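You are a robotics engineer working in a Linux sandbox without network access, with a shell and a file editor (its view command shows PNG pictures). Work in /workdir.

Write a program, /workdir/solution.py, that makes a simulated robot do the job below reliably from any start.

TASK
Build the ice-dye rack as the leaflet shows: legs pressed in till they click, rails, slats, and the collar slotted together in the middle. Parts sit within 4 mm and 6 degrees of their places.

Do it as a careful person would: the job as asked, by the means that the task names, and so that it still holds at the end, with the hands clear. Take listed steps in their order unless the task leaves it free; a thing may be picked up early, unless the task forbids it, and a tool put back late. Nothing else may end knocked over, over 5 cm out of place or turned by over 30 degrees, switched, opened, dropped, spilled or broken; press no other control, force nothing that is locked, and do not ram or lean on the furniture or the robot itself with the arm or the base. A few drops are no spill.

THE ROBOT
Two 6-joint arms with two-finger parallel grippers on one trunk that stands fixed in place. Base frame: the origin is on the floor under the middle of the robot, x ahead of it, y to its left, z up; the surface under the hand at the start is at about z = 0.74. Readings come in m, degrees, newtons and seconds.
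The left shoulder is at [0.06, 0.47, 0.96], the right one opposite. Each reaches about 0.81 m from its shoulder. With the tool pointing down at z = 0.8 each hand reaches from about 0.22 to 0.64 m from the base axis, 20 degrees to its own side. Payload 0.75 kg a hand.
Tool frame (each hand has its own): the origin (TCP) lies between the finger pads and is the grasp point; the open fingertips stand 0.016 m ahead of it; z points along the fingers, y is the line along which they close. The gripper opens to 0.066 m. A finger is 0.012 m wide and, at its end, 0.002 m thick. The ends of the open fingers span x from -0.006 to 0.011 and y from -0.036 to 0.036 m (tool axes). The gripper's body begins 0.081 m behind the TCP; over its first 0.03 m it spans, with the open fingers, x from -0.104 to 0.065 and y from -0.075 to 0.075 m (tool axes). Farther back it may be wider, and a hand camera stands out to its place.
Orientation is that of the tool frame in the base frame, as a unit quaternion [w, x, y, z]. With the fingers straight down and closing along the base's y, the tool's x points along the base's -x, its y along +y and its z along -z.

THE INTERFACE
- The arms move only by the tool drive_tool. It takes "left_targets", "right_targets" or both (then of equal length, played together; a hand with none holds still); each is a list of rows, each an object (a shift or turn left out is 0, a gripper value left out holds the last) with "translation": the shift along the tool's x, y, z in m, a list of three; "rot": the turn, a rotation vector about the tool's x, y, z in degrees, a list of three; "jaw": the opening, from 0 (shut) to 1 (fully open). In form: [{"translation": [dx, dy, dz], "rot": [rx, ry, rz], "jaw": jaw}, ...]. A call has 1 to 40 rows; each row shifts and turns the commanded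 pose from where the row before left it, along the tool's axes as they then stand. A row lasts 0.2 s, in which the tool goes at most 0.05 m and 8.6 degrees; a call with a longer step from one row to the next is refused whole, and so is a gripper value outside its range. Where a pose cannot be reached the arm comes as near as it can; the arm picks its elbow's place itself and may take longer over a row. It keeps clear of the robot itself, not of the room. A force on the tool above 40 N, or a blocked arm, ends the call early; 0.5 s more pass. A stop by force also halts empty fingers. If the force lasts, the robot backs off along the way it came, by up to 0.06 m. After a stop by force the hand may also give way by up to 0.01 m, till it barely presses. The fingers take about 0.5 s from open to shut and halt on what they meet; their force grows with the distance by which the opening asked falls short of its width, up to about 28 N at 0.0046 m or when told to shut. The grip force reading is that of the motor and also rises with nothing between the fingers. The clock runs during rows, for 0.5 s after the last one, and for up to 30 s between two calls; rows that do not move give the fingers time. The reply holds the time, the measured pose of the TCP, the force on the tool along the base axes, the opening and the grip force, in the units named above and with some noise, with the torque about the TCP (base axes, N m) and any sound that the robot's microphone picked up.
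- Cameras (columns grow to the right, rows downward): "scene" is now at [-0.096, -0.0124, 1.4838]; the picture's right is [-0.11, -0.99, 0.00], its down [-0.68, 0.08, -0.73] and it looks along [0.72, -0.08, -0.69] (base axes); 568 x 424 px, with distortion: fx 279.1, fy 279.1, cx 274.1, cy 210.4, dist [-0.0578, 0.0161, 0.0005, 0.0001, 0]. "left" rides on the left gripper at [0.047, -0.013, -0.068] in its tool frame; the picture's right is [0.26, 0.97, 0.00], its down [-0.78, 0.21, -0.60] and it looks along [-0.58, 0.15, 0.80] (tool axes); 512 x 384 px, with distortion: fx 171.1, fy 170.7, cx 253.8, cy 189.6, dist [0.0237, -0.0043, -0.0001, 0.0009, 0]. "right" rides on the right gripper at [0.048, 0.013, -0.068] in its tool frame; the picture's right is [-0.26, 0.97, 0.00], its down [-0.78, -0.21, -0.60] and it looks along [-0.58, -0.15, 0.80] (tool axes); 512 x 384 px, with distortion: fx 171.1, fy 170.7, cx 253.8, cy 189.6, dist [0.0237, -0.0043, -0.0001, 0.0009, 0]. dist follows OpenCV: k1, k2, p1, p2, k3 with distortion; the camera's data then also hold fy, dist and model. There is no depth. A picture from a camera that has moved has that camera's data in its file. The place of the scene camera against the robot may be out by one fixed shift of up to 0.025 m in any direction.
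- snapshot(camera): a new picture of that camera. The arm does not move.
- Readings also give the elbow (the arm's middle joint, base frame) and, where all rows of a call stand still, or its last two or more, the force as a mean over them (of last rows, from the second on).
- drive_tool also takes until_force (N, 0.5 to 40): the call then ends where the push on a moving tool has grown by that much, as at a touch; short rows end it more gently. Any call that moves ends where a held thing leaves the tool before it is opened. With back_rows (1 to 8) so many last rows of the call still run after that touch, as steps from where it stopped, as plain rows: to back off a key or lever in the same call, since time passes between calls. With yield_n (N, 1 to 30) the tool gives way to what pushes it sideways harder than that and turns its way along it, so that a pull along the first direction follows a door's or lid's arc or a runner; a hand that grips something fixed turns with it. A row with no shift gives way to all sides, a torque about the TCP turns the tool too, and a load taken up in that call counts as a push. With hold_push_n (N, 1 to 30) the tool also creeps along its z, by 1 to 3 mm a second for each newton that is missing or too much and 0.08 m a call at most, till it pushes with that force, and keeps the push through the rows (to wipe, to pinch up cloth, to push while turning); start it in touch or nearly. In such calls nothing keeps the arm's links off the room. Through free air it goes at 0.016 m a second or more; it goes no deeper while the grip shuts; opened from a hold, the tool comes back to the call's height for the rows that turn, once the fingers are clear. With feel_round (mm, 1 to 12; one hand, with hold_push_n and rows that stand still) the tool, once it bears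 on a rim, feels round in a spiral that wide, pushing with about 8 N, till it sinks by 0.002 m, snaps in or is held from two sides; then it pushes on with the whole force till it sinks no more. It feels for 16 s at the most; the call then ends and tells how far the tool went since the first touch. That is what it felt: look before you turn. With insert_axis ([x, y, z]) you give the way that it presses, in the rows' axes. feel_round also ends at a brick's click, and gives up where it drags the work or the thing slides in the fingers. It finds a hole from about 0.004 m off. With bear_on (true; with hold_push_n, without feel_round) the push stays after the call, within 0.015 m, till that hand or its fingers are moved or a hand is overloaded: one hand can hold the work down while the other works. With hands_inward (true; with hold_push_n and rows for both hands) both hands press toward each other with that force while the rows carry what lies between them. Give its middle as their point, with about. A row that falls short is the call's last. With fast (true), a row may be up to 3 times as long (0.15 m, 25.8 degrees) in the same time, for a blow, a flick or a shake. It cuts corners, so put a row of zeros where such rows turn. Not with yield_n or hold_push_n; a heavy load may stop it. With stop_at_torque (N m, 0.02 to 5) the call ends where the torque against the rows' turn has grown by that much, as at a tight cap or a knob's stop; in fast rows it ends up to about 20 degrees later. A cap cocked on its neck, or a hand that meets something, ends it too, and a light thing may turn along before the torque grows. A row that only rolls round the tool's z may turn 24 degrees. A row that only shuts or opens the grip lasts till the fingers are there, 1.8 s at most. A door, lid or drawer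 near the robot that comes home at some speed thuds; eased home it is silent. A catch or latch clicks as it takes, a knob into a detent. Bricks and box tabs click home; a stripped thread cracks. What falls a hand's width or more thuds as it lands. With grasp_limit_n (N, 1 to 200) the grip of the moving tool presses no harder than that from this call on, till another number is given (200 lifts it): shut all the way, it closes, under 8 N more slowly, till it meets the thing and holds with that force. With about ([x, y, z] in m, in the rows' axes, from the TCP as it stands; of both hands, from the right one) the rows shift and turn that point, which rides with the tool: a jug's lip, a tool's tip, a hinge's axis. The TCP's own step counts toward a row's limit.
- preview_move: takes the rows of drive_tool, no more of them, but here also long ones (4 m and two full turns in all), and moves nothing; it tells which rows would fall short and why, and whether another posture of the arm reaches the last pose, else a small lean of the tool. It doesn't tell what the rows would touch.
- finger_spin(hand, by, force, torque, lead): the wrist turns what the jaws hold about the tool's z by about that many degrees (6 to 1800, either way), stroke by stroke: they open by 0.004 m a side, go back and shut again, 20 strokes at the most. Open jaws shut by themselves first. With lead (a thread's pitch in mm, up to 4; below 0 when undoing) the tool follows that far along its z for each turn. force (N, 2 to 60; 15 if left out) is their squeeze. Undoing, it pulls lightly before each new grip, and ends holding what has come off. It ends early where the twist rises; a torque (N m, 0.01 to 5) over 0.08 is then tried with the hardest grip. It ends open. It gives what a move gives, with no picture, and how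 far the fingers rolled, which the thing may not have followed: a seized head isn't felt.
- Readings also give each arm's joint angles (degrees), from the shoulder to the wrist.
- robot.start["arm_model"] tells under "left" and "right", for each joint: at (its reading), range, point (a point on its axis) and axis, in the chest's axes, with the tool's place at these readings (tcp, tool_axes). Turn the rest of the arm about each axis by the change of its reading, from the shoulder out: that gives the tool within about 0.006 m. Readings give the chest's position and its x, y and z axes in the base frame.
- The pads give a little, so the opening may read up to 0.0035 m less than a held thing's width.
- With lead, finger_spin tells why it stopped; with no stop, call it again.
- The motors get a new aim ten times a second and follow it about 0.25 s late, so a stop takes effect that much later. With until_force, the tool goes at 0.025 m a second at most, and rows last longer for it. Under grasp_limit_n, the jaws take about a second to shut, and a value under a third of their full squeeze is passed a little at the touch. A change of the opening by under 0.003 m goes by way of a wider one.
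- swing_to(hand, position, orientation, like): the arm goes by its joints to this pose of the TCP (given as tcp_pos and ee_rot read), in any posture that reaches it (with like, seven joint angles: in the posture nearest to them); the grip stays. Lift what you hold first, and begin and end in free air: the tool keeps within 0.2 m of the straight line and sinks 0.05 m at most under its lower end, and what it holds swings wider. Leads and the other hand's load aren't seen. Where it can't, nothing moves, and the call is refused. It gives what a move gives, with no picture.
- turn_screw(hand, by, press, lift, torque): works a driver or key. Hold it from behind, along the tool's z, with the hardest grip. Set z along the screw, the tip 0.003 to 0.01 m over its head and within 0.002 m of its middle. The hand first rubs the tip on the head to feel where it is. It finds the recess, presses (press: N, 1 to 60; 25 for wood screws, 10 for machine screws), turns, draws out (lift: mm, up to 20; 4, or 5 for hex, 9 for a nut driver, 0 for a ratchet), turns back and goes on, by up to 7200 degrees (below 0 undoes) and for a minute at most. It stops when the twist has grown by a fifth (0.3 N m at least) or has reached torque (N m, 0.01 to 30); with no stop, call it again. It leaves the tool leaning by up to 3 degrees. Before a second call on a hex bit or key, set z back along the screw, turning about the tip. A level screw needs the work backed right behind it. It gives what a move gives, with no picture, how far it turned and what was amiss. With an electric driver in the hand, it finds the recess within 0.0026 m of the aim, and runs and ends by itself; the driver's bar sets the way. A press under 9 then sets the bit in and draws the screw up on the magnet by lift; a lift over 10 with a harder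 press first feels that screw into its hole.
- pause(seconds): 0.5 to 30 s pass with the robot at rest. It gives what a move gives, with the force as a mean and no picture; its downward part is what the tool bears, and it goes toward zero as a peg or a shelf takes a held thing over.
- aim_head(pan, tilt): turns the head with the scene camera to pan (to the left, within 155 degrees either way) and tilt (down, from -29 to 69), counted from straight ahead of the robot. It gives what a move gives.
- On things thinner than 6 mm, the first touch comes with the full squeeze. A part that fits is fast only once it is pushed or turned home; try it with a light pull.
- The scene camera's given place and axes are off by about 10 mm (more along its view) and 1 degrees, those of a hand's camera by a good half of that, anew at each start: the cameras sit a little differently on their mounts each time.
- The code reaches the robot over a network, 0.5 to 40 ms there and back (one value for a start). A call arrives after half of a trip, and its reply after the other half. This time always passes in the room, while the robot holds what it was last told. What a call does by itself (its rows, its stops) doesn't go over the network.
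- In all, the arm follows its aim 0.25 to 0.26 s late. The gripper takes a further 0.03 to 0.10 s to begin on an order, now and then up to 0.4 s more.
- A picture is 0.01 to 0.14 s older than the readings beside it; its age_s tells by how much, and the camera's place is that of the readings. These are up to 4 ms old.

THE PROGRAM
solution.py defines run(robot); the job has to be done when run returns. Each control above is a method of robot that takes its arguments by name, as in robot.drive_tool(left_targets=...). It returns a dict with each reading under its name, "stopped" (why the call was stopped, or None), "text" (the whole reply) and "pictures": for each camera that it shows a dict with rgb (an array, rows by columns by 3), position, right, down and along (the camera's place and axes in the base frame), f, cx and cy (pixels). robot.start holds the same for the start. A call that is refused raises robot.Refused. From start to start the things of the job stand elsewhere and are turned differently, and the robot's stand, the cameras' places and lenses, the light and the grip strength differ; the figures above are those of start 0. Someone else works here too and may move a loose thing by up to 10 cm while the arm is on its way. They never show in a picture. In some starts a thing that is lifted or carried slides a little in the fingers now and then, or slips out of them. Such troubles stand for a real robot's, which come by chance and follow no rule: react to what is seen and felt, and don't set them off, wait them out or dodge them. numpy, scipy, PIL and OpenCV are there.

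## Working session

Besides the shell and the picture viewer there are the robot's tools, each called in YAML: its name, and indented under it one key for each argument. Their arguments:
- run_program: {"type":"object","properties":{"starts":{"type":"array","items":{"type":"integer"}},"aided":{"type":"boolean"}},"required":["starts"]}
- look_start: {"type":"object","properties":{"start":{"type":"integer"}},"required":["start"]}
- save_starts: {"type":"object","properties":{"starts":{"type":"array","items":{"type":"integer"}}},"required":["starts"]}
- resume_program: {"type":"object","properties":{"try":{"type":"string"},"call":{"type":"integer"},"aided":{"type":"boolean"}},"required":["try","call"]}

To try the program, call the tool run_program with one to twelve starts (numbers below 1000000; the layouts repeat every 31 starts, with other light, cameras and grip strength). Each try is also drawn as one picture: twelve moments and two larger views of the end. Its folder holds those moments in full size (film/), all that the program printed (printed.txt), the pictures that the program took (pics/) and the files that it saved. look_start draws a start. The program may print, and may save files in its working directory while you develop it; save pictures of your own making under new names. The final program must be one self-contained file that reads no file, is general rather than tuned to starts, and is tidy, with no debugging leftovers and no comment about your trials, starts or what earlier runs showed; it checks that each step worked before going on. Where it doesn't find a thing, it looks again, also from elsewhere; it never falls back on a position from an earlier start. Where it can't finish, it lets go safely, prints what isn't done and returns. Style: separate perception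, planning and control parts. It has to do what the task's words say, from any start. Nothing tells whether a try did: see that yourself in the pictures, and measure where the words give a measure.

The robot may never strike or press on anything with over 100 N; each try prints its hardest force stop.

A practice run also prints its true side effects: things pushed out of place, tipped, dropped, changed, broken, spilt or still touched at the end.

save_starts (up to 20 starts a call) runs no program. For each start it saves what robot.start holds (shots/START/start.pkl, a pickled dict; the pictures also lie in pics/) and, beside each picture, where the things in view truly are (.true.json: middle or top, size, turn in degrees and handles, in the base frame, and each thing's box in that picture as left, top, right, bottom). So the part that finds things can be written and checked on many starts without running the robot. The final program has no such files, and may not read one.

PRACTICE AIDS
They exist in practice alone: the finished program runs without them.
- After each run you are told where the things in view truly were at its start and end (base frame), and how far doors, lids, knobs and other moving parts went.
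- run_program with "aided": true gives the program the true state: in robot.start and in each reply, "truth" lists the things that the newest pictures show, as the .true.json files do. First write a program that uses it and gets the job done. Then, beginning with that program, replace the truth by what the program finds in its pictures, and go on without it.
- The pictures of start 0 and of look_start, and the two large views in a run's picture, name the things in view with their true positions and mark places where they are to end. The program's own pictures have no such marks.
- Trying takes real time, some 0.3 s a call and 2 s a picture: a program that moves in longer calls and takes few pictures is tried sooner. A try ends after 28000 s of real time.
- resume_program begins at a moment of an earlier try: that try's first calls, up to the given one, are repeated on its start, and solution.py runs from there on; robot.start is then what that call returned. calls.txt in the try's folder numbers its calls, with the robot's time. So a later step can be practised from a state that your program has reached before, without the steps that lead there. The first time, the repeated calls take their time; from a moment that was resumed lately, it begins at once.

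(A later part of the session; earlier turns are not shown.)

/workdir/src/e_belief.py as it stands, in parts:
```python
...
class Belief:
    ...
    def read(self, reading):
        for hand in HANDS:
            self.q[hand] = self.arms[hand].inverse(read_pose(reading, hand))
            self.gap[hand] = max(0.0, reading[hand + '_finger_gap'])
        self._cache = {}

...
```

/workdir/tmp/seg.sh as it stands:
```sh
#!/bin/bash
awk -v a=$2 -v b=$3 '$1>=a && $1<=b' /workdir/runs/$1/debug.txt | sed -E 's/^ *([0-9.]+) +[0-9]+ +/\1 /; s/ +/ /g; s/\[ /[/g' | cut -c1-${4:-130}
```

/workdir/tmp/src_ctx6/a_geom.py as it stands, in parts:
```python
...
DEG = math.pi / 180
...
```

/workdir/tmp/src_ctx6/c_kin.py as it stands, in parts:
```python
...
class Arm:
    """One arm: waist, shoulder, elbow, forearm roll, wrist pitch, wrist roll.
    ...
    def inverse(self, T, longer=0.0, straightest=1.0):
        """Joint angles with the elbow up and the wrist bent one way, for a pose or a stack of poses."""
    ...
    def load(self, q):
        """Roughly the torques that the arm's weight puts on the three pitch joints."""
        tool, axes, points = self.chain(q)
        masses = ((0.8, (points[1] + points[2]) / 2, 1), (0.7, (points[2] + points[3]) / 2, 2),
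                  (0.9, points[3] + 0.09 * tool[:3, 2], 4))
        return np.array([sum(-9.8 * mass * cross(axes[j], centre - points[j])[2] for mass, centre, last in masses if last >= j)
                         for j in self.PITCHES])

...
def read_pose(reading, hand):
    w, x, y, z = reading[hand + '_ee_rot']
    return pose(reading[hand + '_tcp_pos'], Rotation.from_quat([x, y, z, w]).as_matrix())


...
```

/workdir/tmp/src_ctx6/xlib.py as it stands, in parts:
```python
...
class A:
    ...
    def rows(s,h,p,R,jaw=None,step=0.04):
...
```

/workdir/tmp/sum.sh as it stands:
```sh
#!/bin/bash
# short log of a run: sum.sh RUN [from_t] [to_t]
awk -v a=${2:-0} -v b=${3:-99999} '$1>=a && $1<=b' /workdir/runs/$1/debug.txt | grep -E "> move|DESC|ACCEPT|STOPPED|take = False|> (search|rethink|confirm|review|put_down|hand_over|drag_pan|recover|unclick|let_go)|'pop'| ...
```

```bash
cd /workdir && tmp/seg.sh 017_start35 515 600 150 | grep -v "^[0-9.]* <" | head -70; python3 tmp/tr.py 017_start35 lo,sh 86 108
```

```text
515.3 look 90 right sh8:0.95/0.6 d[3.6 -5.6 2.1] [6.2 -3.8 -7.9] pa1:0.55/0.8 d[0.5 -1.3 0.3] [0.1 0.1 -0. ] sh7:0.93/0.6
515.3 > move plan c2.5 sh8 r[site [-7.6 0. 20.4] lean -45 open 32 c0.2] -> r[site [-7.6 0. 20.4] lean -45 open 32 c1.5] seat(short wall 66 0)
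515.3 > take sh8 r[site [-7.6 0. 20.4] lean -45 open 32 c0.2]
522.8 look 91 right sh8:0.98/0.6 d[-1.6 -3.7 -0.4] [5.7 -5.2 -5.2]
524.2 look 92 right sh8:0.86/0.8 d[-0.6 -0.4 -2.2] [-0.2 0.7 0.3] sh7:0.88/0.1
525.0 steer z806.6 err [0.8 2.3 0.7] [0.6 -0. 0. ] F [0.6 1.1 2.1]
525.8 steer z802.0 err [1. 1.2 0.9] [0.3 -0.2 -0.1] F [1.2 0.8 2.3]
526.5 steer z797.0 err [0.8 1.4 -0. ] [0.3 -0.3 0. ] F [0.7 0.9 0.7]
527.3 steer z791.9 err [-1. -0. -1.5] [0. 0.2 -0.1] F [-2.4 -2.3 1.7]
528.0 steer z788.0 err [-1.1 -0.8 0.1] [-0.2 0.3 -0. ] F [-2.6 -2.5 2.6]
530.4 > deliver sh8 seat(short wall 66 0)
530.4 > lower sh8 r[site [6.4 -0. 20.1] lean -45 open 32 c1.6] seat(short wall 66 0) [-0. 0. -0. -0. 0. 0.]
534.6 look 93 right pa1:0.53/0.1 d[1.4 0.5 0. ] [-0. 0. 0.1] sh8:0.38/0.6 bad d[0. 0. 0.] [-0. -0. -0.] lo4:0.84/0.7 lo5:0.89/0.1 sl11:0.89/0.3 sl10:0
536.0 look 94 right pa1:0.65/0.2 d[-0.3 -0.2 -0.5] [0.1 -0. 0.1] lo5:0.86/0.2 d[-0.3 -0.1 -0.5] [-0. -0.1 0.1] lo4:0.85/0.6 sl10:0.91/0.3
536.9 steer z922.4 err [-0.3 0.5 -0.8] [-0.4 0. 0.2] F [2.3 5.5 -1.6]
537.6 steer z919.3 err [-0.7 0.6 -2.8] [-0.3 0.3 0.1] F [5.4 15. -0.6]
538.3 steer z913.5 err [-0.5 0.1 -5.6] [-0.4 0.1 0.1] F [6.9 14.9 -0.9]
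539.0 steer z904.8 err [-1. -0.6 -7.1] [-0.3 0.2 0.3] F [5.7 15. -1. ]
539.7 steer z894.7 err [-0.5 0.1 3.9] [0.4 -0.1 -0.2] F [1.9 4.2 0.5]
540.5 steer z891.7 err [-0.3 0.6 6.6] [0.6 -0.2 -0.2] F [-4.6 -9.1 -0.7]
541.4 bear 2 moved [-1.5 0.3 -2.5] F [-0.6 -1.5 2.4]
542.3 bear 4 moved [-0.2 0. -0.9] F [-1.7 -5.7 8.6]
542.3 DESCENDED False h 18.6 beside 3.4 []
544.5 > lower sh8 r[site [6.4 -0. 20.1] lean -45 open 32 c1.6] seat(short wall 66 0) [0. -0. -0. -0. 0. 0.]
545.9 look 95 right pa1:0.56/0.1 d[0.3 -0.1 0.4] [-0. 0. -0.1] sh8:0.38/0.6 bad d[0. 0. 0.] [0. 0. 0.] lo5:0.91/0.1 lo4:0.87/0.7 sl11:0.85/0.3 sl12:0.
547.1 look 96 right pa1:0.64/0.2 d[-0.2 0.3 0.1] [0. -0. -0.] lo5:0.86/0.2 d[-0.2 0.5 0.1] [0.1 -0.1 -0.1] lo4:0.87/0.6 sl10:0.92/0.3
547.9 steer z921.3 err [0.2 -0.6 -5.7] [-0.5 0.3 0.1] F [-0.5 -0.3 -1.6]
548.7 steer z919.3 err [1.2 -0.9 -4.1] [-0.4 -0.1 -0.1] F [4.6 9.1 -0.8]
549.5 steer z915.2 err [0.4 -1.4 -4.8] [-0.4 0.1 -0.3] F [4.8 8.8 0. ]
550.3 steer z910.4 err [0.4 -0.1 -1.7] [-0.3 0. -0.1] F [4.2 10.7 -0.4]
551.0 steer z905.7 err [-0.2 -0.7 -10.3] [-0.4 0.3 0.1] F [5.6 13.2 -1.1]
551.7 steer z892.3 err [0.3 0.6 3.4] [0.2 -0.2 0. ] F [1.9 5. 1.2]
552.4 steer z891.3 err [-0.1 -0.1 -0.3] [0. 0.1 -0.1] F [3.4 7.7 0.3]
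553.1 steer z888.0 err [-0.5 0.2 1.2] [0.2 0.1 -0.1] F [2.8 6.6 0.9]
553.9 steer z885.3 err [-0.5 0.7 3.8] [0.3 0.1 0.2] F [1.5 1.5 0.8]
555.7 bear 2 moved [-3.5 -0.7 -8.8] F [-1.8 -4.5 1.6]
556.4 DESCENDED True h -0.3 beside 4.1 []
556.4 > release sh8 r[site [6.4 -0. 20.1] lean -45 open 32 c1.6] seat(short wall 66 0)
560.2 look 97 right pa1:0.67/0.2 d[0. 0.1 0.1] [-0.2 0. -0.3] sh8:0.80/0.5 d[-0.5 -0.3 3. ] [0.5 -0.4 -0.4] lo5:0.91/0.2 lo4:0.84/0.9 sl11:0.94/0.3 sl
560.2 ACCEPT? sh8 [0.6 0.4 -1.7] 1.8 mm 0.5 deg
560.2 > move plan c0.1 sh7 r[site [-0.6 0. 20. ] lean -15 open 32 c0.0] -> r[site [-0.6 0. 20. ] lean -15 open 32 c0.0] seat(short wall -66 0)
560.2 > take sh7 r[site [-0.6 0. 20. ] lean -15 open 32 c0.0]
564.2 look 98 right sh7:0.94/0.9 d[0.1 -0.6 -0.2] [0. 0. 0.]
565.6 look 99 right sh7:0.88/0.9 d[0.1 0.2 0.3] [-0.1 -0.1 -0. ]
566.3 steer z808.5 err [-0.2 -0.6 -0.2] [0.4 0.3 -0.1] F [0.9 0.6 1.8]
567.1 steer z802.5 err [-0.5 -0.8 -1.6] [0.4 0.1 -0. ] F [2.5 1.6 2.2]
567.9 steer z795.9 err [-1.8 -1. -0.8] [0.1 0.3 -0.2] F [-0.8 -1.1 1.8]
568.6 steer z790.1 err [-1.6 -0.9 -1. ] [0. 0.2 -0.4] F [-1.8 -1.7 0.4]
569.3 steer z788.5 err [-1.6 -0.3 -1. ] [-0. 0.2 -0.2] F [-2.9 -1.6 1.9]
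571.7 > deliver sh7 seat(short wall -66 0)
571.7 > lower sh7 r[site [1.6 -0. 19.1] lean -15 open 32 c0.0] seat(short wall -66 0) [-0. -0. 0. -0. -0. 0.]
574.7 look 100 right pa1:0.55/0.0 d[0.1 -0.1 0.1] [0.2 0.1 -0. ] sh7:0.44/0.5 bad d[0. 0. 0.] [0. -0. 0.] lo5:0.81/0.3 lo4:0.79/0.7 sl13:0.63/0.3 sl12
575.9 look 101 right pa1:0.59/0.0 d[-0.2 0.2 -0.1] [-0.1 -0. 0.1] lo4:0.92/0.6 d[1.5 0.3 -1.7] [-0.7 0.2 -0.8] lo5:0.87/0.3 sl13:0.69/0.3 sl12:0.97/0.
576.7 steer z930.2 err [-0.2 -0.3 1.6] [0.1 -0.1 -0.1] F [1.6 1.4 2.5]
577.5 steer z927.2 err [-0.1 0.3 -0.5] [-0. -0.1 0.1] F [0.8 2.1 2.2]
578.2 steer z923.8 err [0.1 0.5 -0.7] [-0. -0.1 0.1] F [1.4 2. 1.9]
578.9 steer z920.1 err [-0.7 -0.2 -1. ] [-0.1 -0. 0.1] F [0.9 0.4 1.5]
579.6 steer z918.2 err [-1.3 0.2 -2.8] [-0.2 0.3 0. ] F [-4.1 -4.6 -0.1]
580.4 steer z915.4 err [-1.2 0.1 -1.9] [-0.3 0.5 0. ] F [-1.4 -0.7 1. ]
581.1 steer z913.5 err [0.1 1. 0. ] [0.1 0.2 0.1] F [1.3 2.1 0.8]
581.9 steer z910.5 err [0.9 0.1 0.5] [0.1 -0.1 -0.5] F [1.8 1.4 3.3]
582.6 steer z907.5 err [1.2 0.6 2.2] [0.2 -0.2 -0.1] F [1.2 2.3 1.8]
583.3 steer z904.5 err [0.3 -0.5 -0.1] [0.1 -0.1 0.2] F [1.8 0.8 1.5]
584.0 steer z901.4 err [0.4 0. 1.7] [0.1 -0.1 0.2] F [0.9 0.9 2.2]
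584.7 steer z898.4 err [0.2 0.4 1.4] [0.1 -0.1 0.2] F [0.4 1.8 2.2]
585.5 steer z895.4 err [0.1 -0.8 0.8] [-0.1 -0.2 -0.4] F [1. 2.1 3.2]
586.2 steer z892.4 err [-0.6 -0.2 -0. ] [-0.1 0. 0. ] F [1.3 0.9 2.8]
586.9 steer z890.2 err [-0.7 0.7 0.3] [0. 0. 0.1] F [1.1 1.8 2.3]
587.6 steer z887.2 err [-0.7 0.9 -0.5] [0. 0. 0.2] F [0.8 1.3 2.6]
588.3 steer z884.2 err [-0.1 0.5 -0.2] [0.1 0.1 0.3] F [0.9 2.4 2.7]
86 492.5 lo[  0.2 -47.  114. ] y1.0 t1 sh[361.1 116.7   8. ] y72.0 t0 lo[-0.2 44.  95. ] y0.0 t0 sh[369.5 -31.5   8. ] y-1.0 t0
87 500.2 lo[  1.2 -46.   95. ] y0.0 t0
93 534.6 sh[-66.   -1.8 182. ] y91.0 t0
94 536.0 sh[-66.1  -2.8 146. ] y91.0 t1
95 545.9 sh[-65.   -1.9 178. ] y91.0 t1
96 547.1 sh[-65.   -1.9 144. ] y91.0 t1
97 560.2 lo[ -0.8 -48.   95. ] y3.0 t0 lo[-2.2 43.  95. ] y2.0 t0 sh[-67.1  -4.8  95. ] y90.0 t0
100 574.7 sh[ 67.   -1.2 180. ] y91.0 t0
101 575.9 sh[ 66.   -0.2 155. ] y91.0 t0
102 593.5 sh[65.  -0.1 95. ] y90.0 t1
```

```bash
cd /workdir && cat > tmp/j1.py <<'EOF'
# joint-level view of calls. usage: j1.py RUN hand t0 t1
exec(open('/workdir/tmp/off.py').read())
np.set_printoptions(precision=2,suppress=True,linewidth=220,floatmode='fixed',sign=' ')
run,h,t0,t1=sys.argv[1],sys.argv[2],float(sys.argv[3]),float(sys.argv[4])
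start=pickle.load(open(f'/workdir/runs/{run}/looks/start.pkl','rb')); arm=Arm(start,h)
calls=pickle.load(open(f'/workdir/runs/{run}/calls.pkl','rb')); prev=None
for c in calls:
    if h not in c['rows']: continue
    q=arm.inverse(read_pose(c,h))/DEG; cmd=arm.inverse(c['aim'][h])/DEG; g=c['goal'][h]/DEG
    if t0<=c['t']<=t1 and prev is not None:
        if not 'first' in dir(): first=1; print('q',q)
        k=[0,1,2,4]
        print('%.1f n%d'%(c['t'],c['rows'][h]),'dgoal',(g-prev[1])[k],'dq',(q-prev[0])[k],'cmd-q',(cmd-q)[k],'q-goal',(q-g)[k])
    prev=q,g
EOF
python3 tmp/j1.py 017_start35 right 534 557
```

```text
q [ 66.31  61.27  19.02 -38.30  80.36  67.40]
534.6 n18 dgoal [ 30.91  28.25 -77.62  -2.72] dq [ 31.04  29.74 -80.10  -1.20] cmd-q [ 0.03 -0.95  2.33 -1.36] q-goal [ 0.12  1.35 -2.58  1.06]
536.0 n3 dgoal [ 0.06 -1.90  9.09 -5.33] dq [ 0.01 -2.69 12.03 -6.58] cmd-q [ 0.09 -2.26  0.08 -0.10] q-goal [ 0.06  0.56  0.37 -0.20]
536.9 n1 dgoal [ 0.01 -0.05  2.28 -1.58] dq [ 0.01 -0.17  1.19 -0.98] cmd-q [ 0.06 -2.41  0.98 -0.60] q-goal [ 0.06  0.44 -0.72  0.40]
537.6 n1 dgoal [-0.00  0.03  0.53 -0.41] dq [-0.01  0.20  0.45 -0.40] cmd-q [ 0.04 -2.74  1.43 -0.82] q-goal [ 0.05  0.61 -0.80  0.42]
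538.3 n1 dgoal [-0.00  0.09  0.93 -0.75] dq [-0.00 -0.05  1.83 -1.30] cmd-q [ 0.02 -2.70  0.92 -0.47] q-goal [ 0.05  0.46  0.10 -0.14]
539.0 n1 dgoal [-0.00  0.22  1.22 -1.05] dq [-0.02 -0.30  2.53 -1.81] cmd-q [ 0.01 -1.93 -0.44  0.35] q-goal [ 0.03 -0.07  1.41 -0.89]
539.7 n1 dgoal [-0.00  0.37  1.22 -1.15] dq [ 0.02 -0.00 -0.05 -0.18] cmd-q [-0.02 -0.76  0.12 -0.16] q-goal [ 0.05 -0.44  0.15  0.07]
540.5 n1 dgoal [-0.00  0.13  0.32 -0.33] dq [ 0.00 -0.06  0.24 -0.32] cmd-q [-0.05 -0.07  0.13 -0.20] q-goal [ 0.05 -0.63  0.06  0.08]
541.4 n2 dgoal [ 0.00  0.00  0.00  0.00] dq [-0.03  0.02  0.10 -0.06] cmd-q [-0.02  0.19  0.21 -0.04] q-goal [ 0.02 -0.61  0.16  0.02]
542.3 n2 dgoal [ 0.00  0.00  0.00  0.00] dq [-0.09  0.14 -0.35  0.19] cmd-q [ 0.07  0.32  0.75 -0.12] q-goal [-0.07 -0.47 -0.19  0.21]
543.0 n1 dgoal [-0.07 -0.47 -0.19  0.21] dq [-0.02  0.03 -0.09  0.04] cmd-q [ 0.02 -0.68  0.19 -0.14] q-goal [-0.02  0.03 -0.09  0.04]
544.5 n5 dgoal [-0.01 -0.59 -5.82  4.77] dq [ 0.01 -0.30 -6.36  5.05] cmd-q [-0.01 -1.92  0.38 -0.22] q-goal [ 0.00  0.31 -0.63  0.32]
545.9 n4 dgoal [ 0.09  2.00 -9.20  5.56] dq [-0.00  2.22 -9.21  5.64] cmd-q [ 0.12 -0.13  0.39 -0.30] q-goal [-0.09  0.53 -0.64  0.40]
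547.1 n3 dgoal [-0.02 -1.85  8.90 -5.33] dq [ 0.01 -1.31  9.17 -5.60] cmd-q [ 0.09 -2.76  0.82 -0.43] q-goal [-0.07  1.06 -0.37  0.13]
547.9 n1 dgoal [ 0.02  0.46  1.58 -1.39] dq [ 0.02 -0.17  2.06 -1.60] cmd-q [ 0.12 -1.69  0.52 -0.29] q-goal [-0.06  0.43  0.11 -0.08]
548.7 n1 dgoal [-0.00  0.02  0.36 -0.27] dq [-0.01  0.06  0.13 -0.17] cmd-q [ 0.17 -1.91  0.70 -0.35] q-goal [-0.08  0.47 -0.12  0.02]
549.5 n1 dgoal [-0.00  0.05  0.67 -0.53] dq [ 0.03  0.02  0.77 -0.35] cmd-q [ 0.17 -2.01  0.65 -0.55] q-goal [-0.04  0.44 -0.02  0.21]
550.3 n1 dgoal [-0.00  0.09  0.74 -0.61] dq [ 0.03  0.15  0.08 -0.43] cmd-q [ 0.16 -2.09  1.32 -0.83] q-goal [-0.01  0.50 -0.68  0.39]
551.0 n1 dgoal [-0.00  0.12  0.66 -0.57] dq [-0.03  0.11  2.22 -1.67] cmd-q [ 0.20 -1.82  0.11  0.07] q-goal [-0.05  0.49  0.88 -0.71]
551.7 n1 dgoal [-0.00  0.48  1.62 -1.52] dq [ 0.06 -0.17  0.52 -0.74] cmd-q [ 0.17 -0.64  0.77 -0.35] q-goal [ 0.01 -0.16 -0.23  0.07]
552.4 n1 dgoal [-0.00  0.05  0.11 -0.11] dq [-0.01  0.21  0.37 -0.18] cmd-q [ 0.17 -0.72  0.63 -0.32] q-goal [-0.00  0.00  0.03  0.00]
553.1 n1 dgoal [-0.00  0.15  0.34 -0.35] dq [ 0.04  0.00  0.34 -0.30] cmd-q [ 0.14 -0.57  0.61 -0.37] q-goal [ 0.03 -0.15  0.04  0.05]
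553.9 n1 dgoal [-0.00  0.13  0.26 -0.28] dq [-0.03 -0.18  0.39 -0.46] cmd-q [ 0.15 -0.18  0.46 -0.22] q-goal [ 0.01 -0.46  0.17 -0.13]
554.8 n2 dgoal [-0.00  0.60  0.93 -1.10] dq [-0.04  0.08  0.79 -1.03] cmd-q [ 0.19  0.34  0.60 -0.28] q-goal [-0.04 -0.98  0.02 -0.06]
555.7 n2 dgoal [ 0.00  0.00  0.00  0.00] dq [ 0.02  0.39  0.29  0.06] cmd-q [ 0.17  0.23  0.50 -0.25] q-goal [-0.01 -0.60  0.31 -0.00]
556.4 n1 dgoal [-0.01 -0.60  0.31 -0.00] dq [ 0.00 -0.01 -0.01  0.01] cmd-q [ 0.00 -0.64  0.11 -0.11] q-goal [ 0.00 -0.01 -0.01  0.01]
```

```bash
cd /workdir && tmp/sum.sh 017_start40 | grep -n -A22 -m1 "hand_over sl12" | cut -c1-120; grep -E "lower sl12" runs/017_start40/debug.txt | cut -c1-150
```

```text
27:289 > hand_over sl12 plan c2.7 sl12 l 30 HANDOVER -> r -30 seat(slat -36 0)
28-329 D False h 5.8 beside 2.4 []
29-343 D False h 5.7 beside 2.8 []
30-356 D False h 5.7 beside 3.8 []
31-368 D False h 5.5 beside 2.9 []
32-380 D False h 5.1 beside 2.1 []
33-394 D False h 5.3 beside 2.0 []
34-396 > put_down sl12
35-407 MOVE c0.8 sl12 r 0 -> r 0 seat(slat -36 0)
36-435 D True h 0.1 beside 0.7 []
37-439 ACCEPT? sl12 [ 0.1  0.4 -0.1] 0.4 mm 0.0 deg
38-439 MOVE c3.8 sl11 l 30 HANDOVER -> r -30 seat(slat 0 0)
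39-455 > hand_over sl11 plan c2.7 sl11 l 30 HANDOVER -> r -30 seat(slat 0 0)
40-495 D True h -0.2 beside 0.9 []
41-500 ACCEPT? sl11 [-0.4  0.2 -0. ] 0.4 mm 0.3 deg
42-500 MOVE c3.9 sl13 r askew -15 -> r askew -15 seat(slat 36 0)
43-512 < take = False
44-512 MOVE c3.9 sl13 l 15 HANDOVER -> r -45 seat(slat 36 0)
45-529 > hand_over sl13 plan c3.5 sl13 l 15 HANDOVER -> r -45 seat(slat 36 0)
46-568 D True h -0.6 beside 1.2 []
47-571 ACCEPT? sl13 [ 0.2 -0.8 -0.2] 0.8 mm 0.7 deg
48-571 MOVE c2.5 sl14 l 45 -> l 45 seat(slat 72 0)
49-597 D True h 2.3 beside 0.5 []
 316.4   32    > lower sl12 r[site [25.9 -0.  12.6] lean -30 open 23 c0.4] seat(slat -36 0) [ 0.  0.  0. -0.  0.  0.]
 331.6   32    > lower sl12 r[site [25.9 -0.  12.6] lean -30 open 23 c0.4] seat(slat -36 0) [ 0.  0.  0. -0. -0.  0.]
 344.9   33    > lower sl12 r[site [25.9 -0.  12.6] lean -30 open 23 c0.4] seat(slat -36 0) [-1.3  0.4  0.   0.  -0.  -4.6]
 358.3   33    > lower sl12 r[site [25.9 -0.  12.6] lean -30 open 23 c0.4] seat(slat -36 0) [-0.4 -1.2  0.  -0.   0.  -1.8]
 370.2   33    > lower sl12 r[site [25.9 -0.  12.6] lean -30 open 23 c0.5] seat(slat -36 0) [ 1.6  1.3  0.  -0.   0.   4.8]
 382.8   33    > lower sl12 r[site [25.9 -0.  12.6] lean -30 open 23 c0.4] seat(slat -36 0) [ 1.  -0.6  0.  -0.  -0.   6.5]
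 396.1   34    > lower sl12 r[site [25.9 -0.  12.6] lean -30 open 34 c0.8] seat(slat 298 -152) [ 0.  0.  0. -0. -0. -0.]
 421.6   34    > lower sl12 r[site [-17.6   0.   11. ] lean -0 open 23 c0.3] seat(slat -36 0) [-0.  0.  0.  0. -0.  0.]
```

```bash
cd /workdir && tmp/seg.sh 017_start40 316 357 150 | grep -E "steer|DESC|look" | cut -c1-110 | head -44; python3 tmp/tr.py 017_start40 sl,pa,ra 53 68 | cut -c1-160
```

```text
320.2 look 55 right pa1:0.84/0.3 d[0.7 0.9 -0.1] [-0. -0. -0.] sl10:0.93/0.4 ra2:0.78/0.3 le20:0.74/0.1 ra3:0.
321.4 look 56 right pa1:0.73/0.3 d[-0.3 0. 0.1] [-0. -0. 0.1] sl10:0.93/0.7 d[-0.2 -0. 0.1] [-0.5 -0.1 0.3] ra
322.2 steer z865.9 err [0.3 -1.2 0.3] [-0.2 -0. -0.1] F [0.6 0.3 1. ]
322.9 steer z862.9 err [0.5 -1.1 0.1] [-0.1 0.1 0.1] F [1. -0.1 3.2]
323.6 steer z859.9 err [0.4 0. -0.4] [0.1 -0. -0.3] F [1.3 1. 1.6]
324.4 steer z856.5 err [0.5 0.2 0.8] [0.2 0. -0.3] F [1.2 0.4 2. ]
325.1 steer z853.9 err [0.3 -0.3 0.3] [-0. -0.2 -0.1] F [0.5 0.5 2.8]
325.8 steer z850.9 err [0.6 1.1 2. ] [0.2 -0.2 0.4] F [-0.2 -0.8 4.5]
326.5 steer z847.9 err [0.9 1. 3. ] [0.1 -0.2 0.4] F [-0.5 -1. 6.7]
327.2 steer z846.9 err [1.4 0.7 1.9] [0.4 -0.4 0.4] F [1.8 1.9 6.2]
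328.1 steer z843.9 err [1.5 0.6 4.5] [0.3 -0.5 0.2] F [-2.3 -0.9 10.2]
328.8 steer z842.9 err [1.7 0.8 5.4] [0.2 -0.7 0.1] F [-3.3 -1.9 13.7]
329.7 DESCENDED False h 5.8 beside 2.4 []
332.9 look 57 right pa1:0.85/0.3 d[-0. 0.3 0. ] [-0. 0. -0.] sl10:0.95/0.4 ra2:0.78/0.3 le20:0.67/0.1 ra3:0.91
334.1 look 58 right pa1:0.71/0.3 d[0.2 -0. -0. ] [0. 0. -0.] sl10:0.94/0.7 d[0.1 0.1 -0. ] [0. 0. -0.] ra2:0.7
334.9 steer z865.9 err [1.2 -0.1 0.1] [-0. -0.1 -0.2] F [0.7 1.5 2. ]
335.6 steer z862.9 err [0.7 -0.9 0.1] [0. -0. -0.3] F [0.7 1.1 2.1]
336.3 steer z859.9 err [0.6 -0.5 0.7] [-0.2 -0.1 0. ] F [1. 0.3 1.9]
337.1 steer z856.9 err [0.2 0.9 0.6] [0.1 0. 0.4] F [-0.3 0.8 2.4]
337.8 steer z853.9 err [0.1 0.2 -0.2] [-0.1 0. -0. ] F [1.2 1. 1.8]
338.5 steer z853.9 err [-0.2 0. -0.7] [-0.1 0. 0.1] F [0.8 1. 1.9]
339.2 steer z850.3 err [-0.7 -0.1 0.9] [-0.1 -0.1 0.2] F [1.5 0.7 2.5]
339.9 steer z847.3 err [-0.2 0.4 2.2] [0. 0.1 0.3] F [-0.9 -0.7 3.8]
340.7 steer z846.9 err [-0.1 0.7 1.5] [0.1 0.1 0.3] F [-0.9 -1. 5.3]
341.4 steer z843.9 err [1.6 0.5 4.6] [0.2 -0.6 -0. ] F [-2.2 -1.8 8.5]
342.1 steer z842.9 err [1.8 0.8 5.5] [0.1 -0.7 0.1] F [-2. -3.3 12.7]
343.1 DESCENDED False h 5.7 beside 2.8 []
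346.2 look 59 right pa1:0.85/0.3 d[0. 0.2 0. ] [-0. 0. -0.] sl10:0.95/0.4 ra2:0.78/0.3 le20:0.67/0.1 ra3:0.92/
347.4 look 60 right pa1:0.74/0.3 d[0.1 0. 0. ] [0.1 0. 0.1] sl10:0.92/0.7 d[0.1 0.1 -0. ] [0.2 0. -0. ] ra2:0.
348.2 steer z865.9 err [0.7 -0.3 0.3] [-0.1 -0.1 0.1] F [0.5 1.7 1.7]
348.9 steer z862.9 err [0.8 -0.5 -0. ] [0. -0.1 0.1] F [1.4 0.7 2.4]
349.7 steer z859.9 err [-0.1 -0. 0.7] [0.1 -0.1 -0. ] F [0.5 0.7 2.9]
350.4 steer z856.9 err [-0.2 0.3 0.5] [0.1 -0.1 0.1] F [0.5 1.5 1.5]
351.1 steer z853.9 err [-0.9 -0.6 -0.9] [-0.2 0.2 0.2] F [-0.5 -1.3 2.1]
351.8 steer z853.9 err [-1.2 -0.7 -2.7] [-0.3 0.4 0. ] F [-3.1 -3.9 0. ]
352.6 steer z851.1 err [-0.4 -0.7 -0.1] [-0.2 0.1 -0.1] F [-1.1 -1.5 1. ]
353.3 steer z847.9 err [0.5 -0.4 1.8] [-0.2 -0.1 -0.2] F [-2. -2. 3.4]
354.0 steer z846.9 err [1. -0.1 1.9] [-0.2 -0.3 -0.1] F [-2.7 -3.2 4.7]
354.8 steer z843.9 err [2.6 0.4 4.2] [0.2 -0.5 0.3] F [-3.6 -2.9 13.2]
355.5 steer z842.9 err [3. 0.4 5.1] [0.2 -0.8 0.2] F [-2.4 -1.7 16.1]
356.5 DESCENDED False h 5.7 beside 3.8 []
53 303.7 pa[ 478. -135.  761.] y90.0 t0 ra[ 0. 69. 60.] y0.0 t0 ra[ -0. -68.  60.] y0.0 t0 sl[-370.   30.    0.] y0.0 t0 sl[-325.   30.    0.] y0.0 t0 sl[-137. 
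55 320.2 sl[ 36.  -2. 118.] y0.0 t4
56 321.4 sl[37. -1. 91.] y0.0 t4
57 332.9 sl[ 36.  -3. 116.] y0.0 t1
58 334.1 sl[36. -2. 90.] y0.0 t1
61 359.6 sl[ 36.  -5. 118.] y0.0 t1
63 371.5 ra[ -0. -67.  60.] y0.0 t0 sl[ 33.  -3. 116.] y0.0 t1
64 372.7 sl[34. -1. 91.] y0.0 t1
65 384.1 sl[ 39.  -4. 117.] y0.0 t1
67 401.0 sl[  14. -187.   33.] y90.0 t0
68 407.9 sl[  13. -187.   -6.] y90.0 t0
```

```bash
cd /workdir && cat > tmp/fz.py <<'EOF'
import re,sys,numpy as np,collections
free=[];rows=[]
for run in sys.argv[1:]:
    mode=None
    for l in open(f'/workdir/runs/{run}/debug.txt'):
        if '> take' in l: mode='take'; seq=[]
        elif '> lower' in l: mode='lower '+l.split('lower')[1].split()[0][:2]; seq=[]
        elif '> hand_over' in l: mode='ho'
        elif 'steer z' in l and mode:
            v=[float(x) for x in re.findall(r'-?\d+\.\d*',l.split('err')[1])]
            if mode=='take': free.append((v[2],v[8],np.hypot(v[6],v[7])))
            else: seq.append((v[2],v[8]))
        elif 'DESC' in l and mode[6:] in('sl','lo','sh','ra'):
            rows.append((mode[6:],run[-2:],l.split('DESCENDED')[1].split('[')[0].strip(),' '.join('%.0f/%.0f'%s for s in seq[-7:])))
f=np.array(free); print(len(f),'Fz pct',np.percentile(f[:,1],[0,1,10,50,90,97,99,100]).round(1)); print(f[f[:,1]>4.5].round(1).tolist())
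for r in sorted(rows):
    if r[0]!='sl' or r[1]!='40': print(*r)
EOF
python3 tmp/fz.py 017_start35 017_start40 017_start41 017_start43
```

```text
423 Fz pct [-2.3 -0.4  1.2  2.   2.7  3.2  3.3  4.5]
[]
lo 35 True h 0.7 beside 0.9 -0/2 -1/2 -2/0 -2/1 -1/2 -0/2 -1/-0
lo 35 True h 2.1 beside 0.5 1/2 0/2 0/2 -0/2 -0/1 1/2
lo 40 True h 2.1 beside 0.9 -1/1 1/3 -1/1 1/2 1/2
lo 40 True h 2.5 beside 0.7 -6/2 -1/1 -1/1 1/-0
lo 41 True h 1.6 beside 0.7 1/2 -0/3 1/1 -0/2 0/2
lo 41 True h 2.7 beside 0.3 -0/2 -2/-1 -4/-0 -4/-1 -0/-1 2/-1 1/-0
lo 43 True h 2.2 beside 1.1 1/2 -1/2 -2/4 -4/-1 -1/1 1/-2 1/-2
lo 43 True h 3.5 beside 0.7 0/0 -0/1 1/-2 -1/-1 -3/-0 -0/0 2/2
ra 35 True h -0.0 beside 0.7 0/1 -0/1 -1/1 1/3 0/2 2/2 -1/0
ra 35 True h -0.1 beside 0.9 -0/2 -1/1 1/1 0/2 -2/1 2/2 -1/1
ra 40 True h -0.2 beside 1.2 -0/3 -0/2 -0/1 -0/2 -0/2 0/1 0/1
ra 40 True h 0.4 beside 1.2 -1/2 0/3 0/3 -0/2 -1/1 -0/0 -0/2
ra 41 True h -0.7 beside 0.6 1/1 1/2 1/3 1/3 1/4 -1/1 0/2
ra 41 True h 0.4 beside 1.0 0/2 -1/1 1/1 1/0 -1/1 1/1 1/2
ra 43 False h 13.0 beside 5.4 -3/8 -0/3 -1/6 -0/5 3/6 5/9 8/10
ra 43 False h 13.3 beside 5.2 -0/1 -0/2 -1/2 -0/1 2/3 5/9 8/11
ra 43 False h 13.5 beside 6.2 -2/4 -0/8 -1/8 -0/8 2/10 5/9 8/12
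ra 43 True h 1.9 beside 1.7 -2/1 -1/1 1/1 -0/1 0/2 2/1 0/1
ra 43 True h 2.0 beside 3.5 -6/1 -2/-0 3/3 4/7 7/12
sh 35 False h 18.6 beside 3.4 -1/-2 -3/-1 -6/-1 -7/-1 4/0 7/-1
sh 35 True h -0.3 beside 4.1 -5/0 -2/-0 -10/-1 3/1 -0/0 1/1 4/1
sh 35 True h -0.6 beside 0.9 2/2 1/2 1/3 -0/3 0/2 -0/3 -0/3
sh 35 True h 7.0 beside 2.9 1/1 0/5 2/7 0/8 2/7 4/8 2/6
sh 40 True h 1.5 beside 1.7 1/0 2/2 1/3 0/2 -2/0 1/2 -0/2
sh 40 True h 1.6 beside 1.5 1/2 1/2 1/2 -2/1 -1/1 1/0 1/2
sh 41 True h -0.5 beside 0.9 4/1 5/2 -1/-1 2/2 3/2 -1/2 1/1
sh 41 True h 0.4 beside 1.1 2/2 3/2 2/1 1/2 1/3 -4/-1 -2/-1
sh 43 False h 15.4 beside 4.8 -6/1 -3/1 2/1 2/1 2/4 5/4 8/6
sh 43 False h 23.7 beside 4.3 -2/2 -1/1 -1/1 1/1 3/5 5/5 6/6
sh 43 False h 26.4 beside 3.5 -4/-0 0/2 2/2 3/2 4/7 5/8 7/6
sh 43 True h 1.4 beside 1.6 2/-1 1/2 -0/2 0/-0 2/0 3/2 -0/1
sh 43 True h 8.0 beside 5.5 1/2 2/4 3/4 3/4 5/6 4/8 -0/7
sl 35 False h 5.6 beside 1.6 -4/1 -3/1 -7/-0 -0/-1 1/0 -2/2 3/-0
sl 35 True h -0.1 beside 0.8 0/2 -0/2 0/2 -2/2 1/2 0/2 1/2
sl 35 True h -0.3 beside 0.5 1/3 0/1 -2/0 -0/2 -0/2 0/1 -0/7
sl 35 True h 0.1 beside 0.7 -0/1 -0/2 -1/3 -0/2 0/1 -1/1 -0/1
sl 35 True h 0.3 beside 1.0 -1/0 -2/2 -0/2 -2/2 2/1 0/1 0/2
sl 35 True h 1.1 beside 0.6 0/2 -1/1 0/2 0/2 -3/1 -2/1 1/1
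sl 35 True h 1.4 beside 1.0 2/1 3/-1 4/0 2/2 -3/3 -2/2 -0/9
sl 41 True h -0.7 beside 1.2 -3/2 0/2 -2/1 -1/-0 1/2 2/4 1/2
sl 41 True h -0.8 beside 2.5 -0/1 -0/2 -1/1 0/2 -0/1 -1/3 -1/2
sl 41 True h 0.1 beside 1.2 -0/2 1/1 1/2 -0/2 -1/2 -2/2 1/2
sl 41 True h 0.1 beside 1.6 -0/1 -1/2 -1/2 2/2 3/1 1/2 -1/6
sl 41 True h 0.2 beside 1.8 -2/2 -2/1 -0/2 -1/0 -0/2 1/2 1/5
sl 41 True h 0.4 beside 1.5 -0/1 2/2 2/2 2/1 -2/1 -2/2 0/0
sl 41 True h 1.2 beside 1.5 0/2 1/2 -2/2 -2/1 0/2 1/2 -0/2
sl 43 False h 10.4 beside 3.2 -0/1 -0/1 -0/8 -0/6 3/8 6/8 6/15
sl 43 False h 10.4 beside 3.8 -1/6 -0/12 -0/10 -0/3 3/6 6/6 6/9
sl 43 False h 10.5 beside 2.5 -1/9 -0/7 -0/4 0/1 3/4 6/12 6/9
sl 43 False h 10.5 beside 3.5 -7/3 -1/8 -0/10 -0/10 -0/9 3/9 6/8
sl 43 False h 10.7 beside 4.7 -2/1 -1/10 -0/5 -0/9 -0/10 3/9 6/13
sl 43 False h 10.7 beside 5.1 -8/6 -1/7 -0/9 -0/10 -0/6 3/8 6/7
sl 43 False h 10.8 beside 4.5 2/2 2/2 3/2 2/3 -1/6 3/10 6/12
sl 43 False h 7.8 beside 7.2 2/0 2/1 -1/-0 -0/1 1/10 3/11 6/12
sl 43 True h -0.5 beside 2.3 -4/1 -0/0 -3/0 -1/0 -1/1 2/2 0/1
sl 43 True h -0.6 beside 1.1 1/2 1/2 -1/2 -1/3 -0/2 0/2 -0/3
sl 43 True h 0.4 beside 2.7 -0/-0 -0/-1 2/1 1/1 1/2 0/3 1/2
sl 43 True h 1.1 beside 4.2 -1/1 -2/2 -1/2 -2/1 -2/1 -1/1 -0/2
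sl 43 True h 1.4 beside 3.1 0/1 -2/1 -0/1 -2/1 0/2 -2/1 0/2
sl 43 True h 1.5 beside 6.8 -12/4 -0/8 -0/5 -0/6 2/1 4/6 1/2
sl 43 True h 2.4 beside 3.9 -9/1 -4/2 1/2 1/2 2/1 2/1
sl 43 True h 3.9 beside 9.6 -7/1 -6/1 0/2 -3/0 -0/1 -3/6 1/10
sl 43 True h 4.2 beside 3.8 -1/2 -1/2 -3/1 -0/0 1/2 2/2 2/3
```

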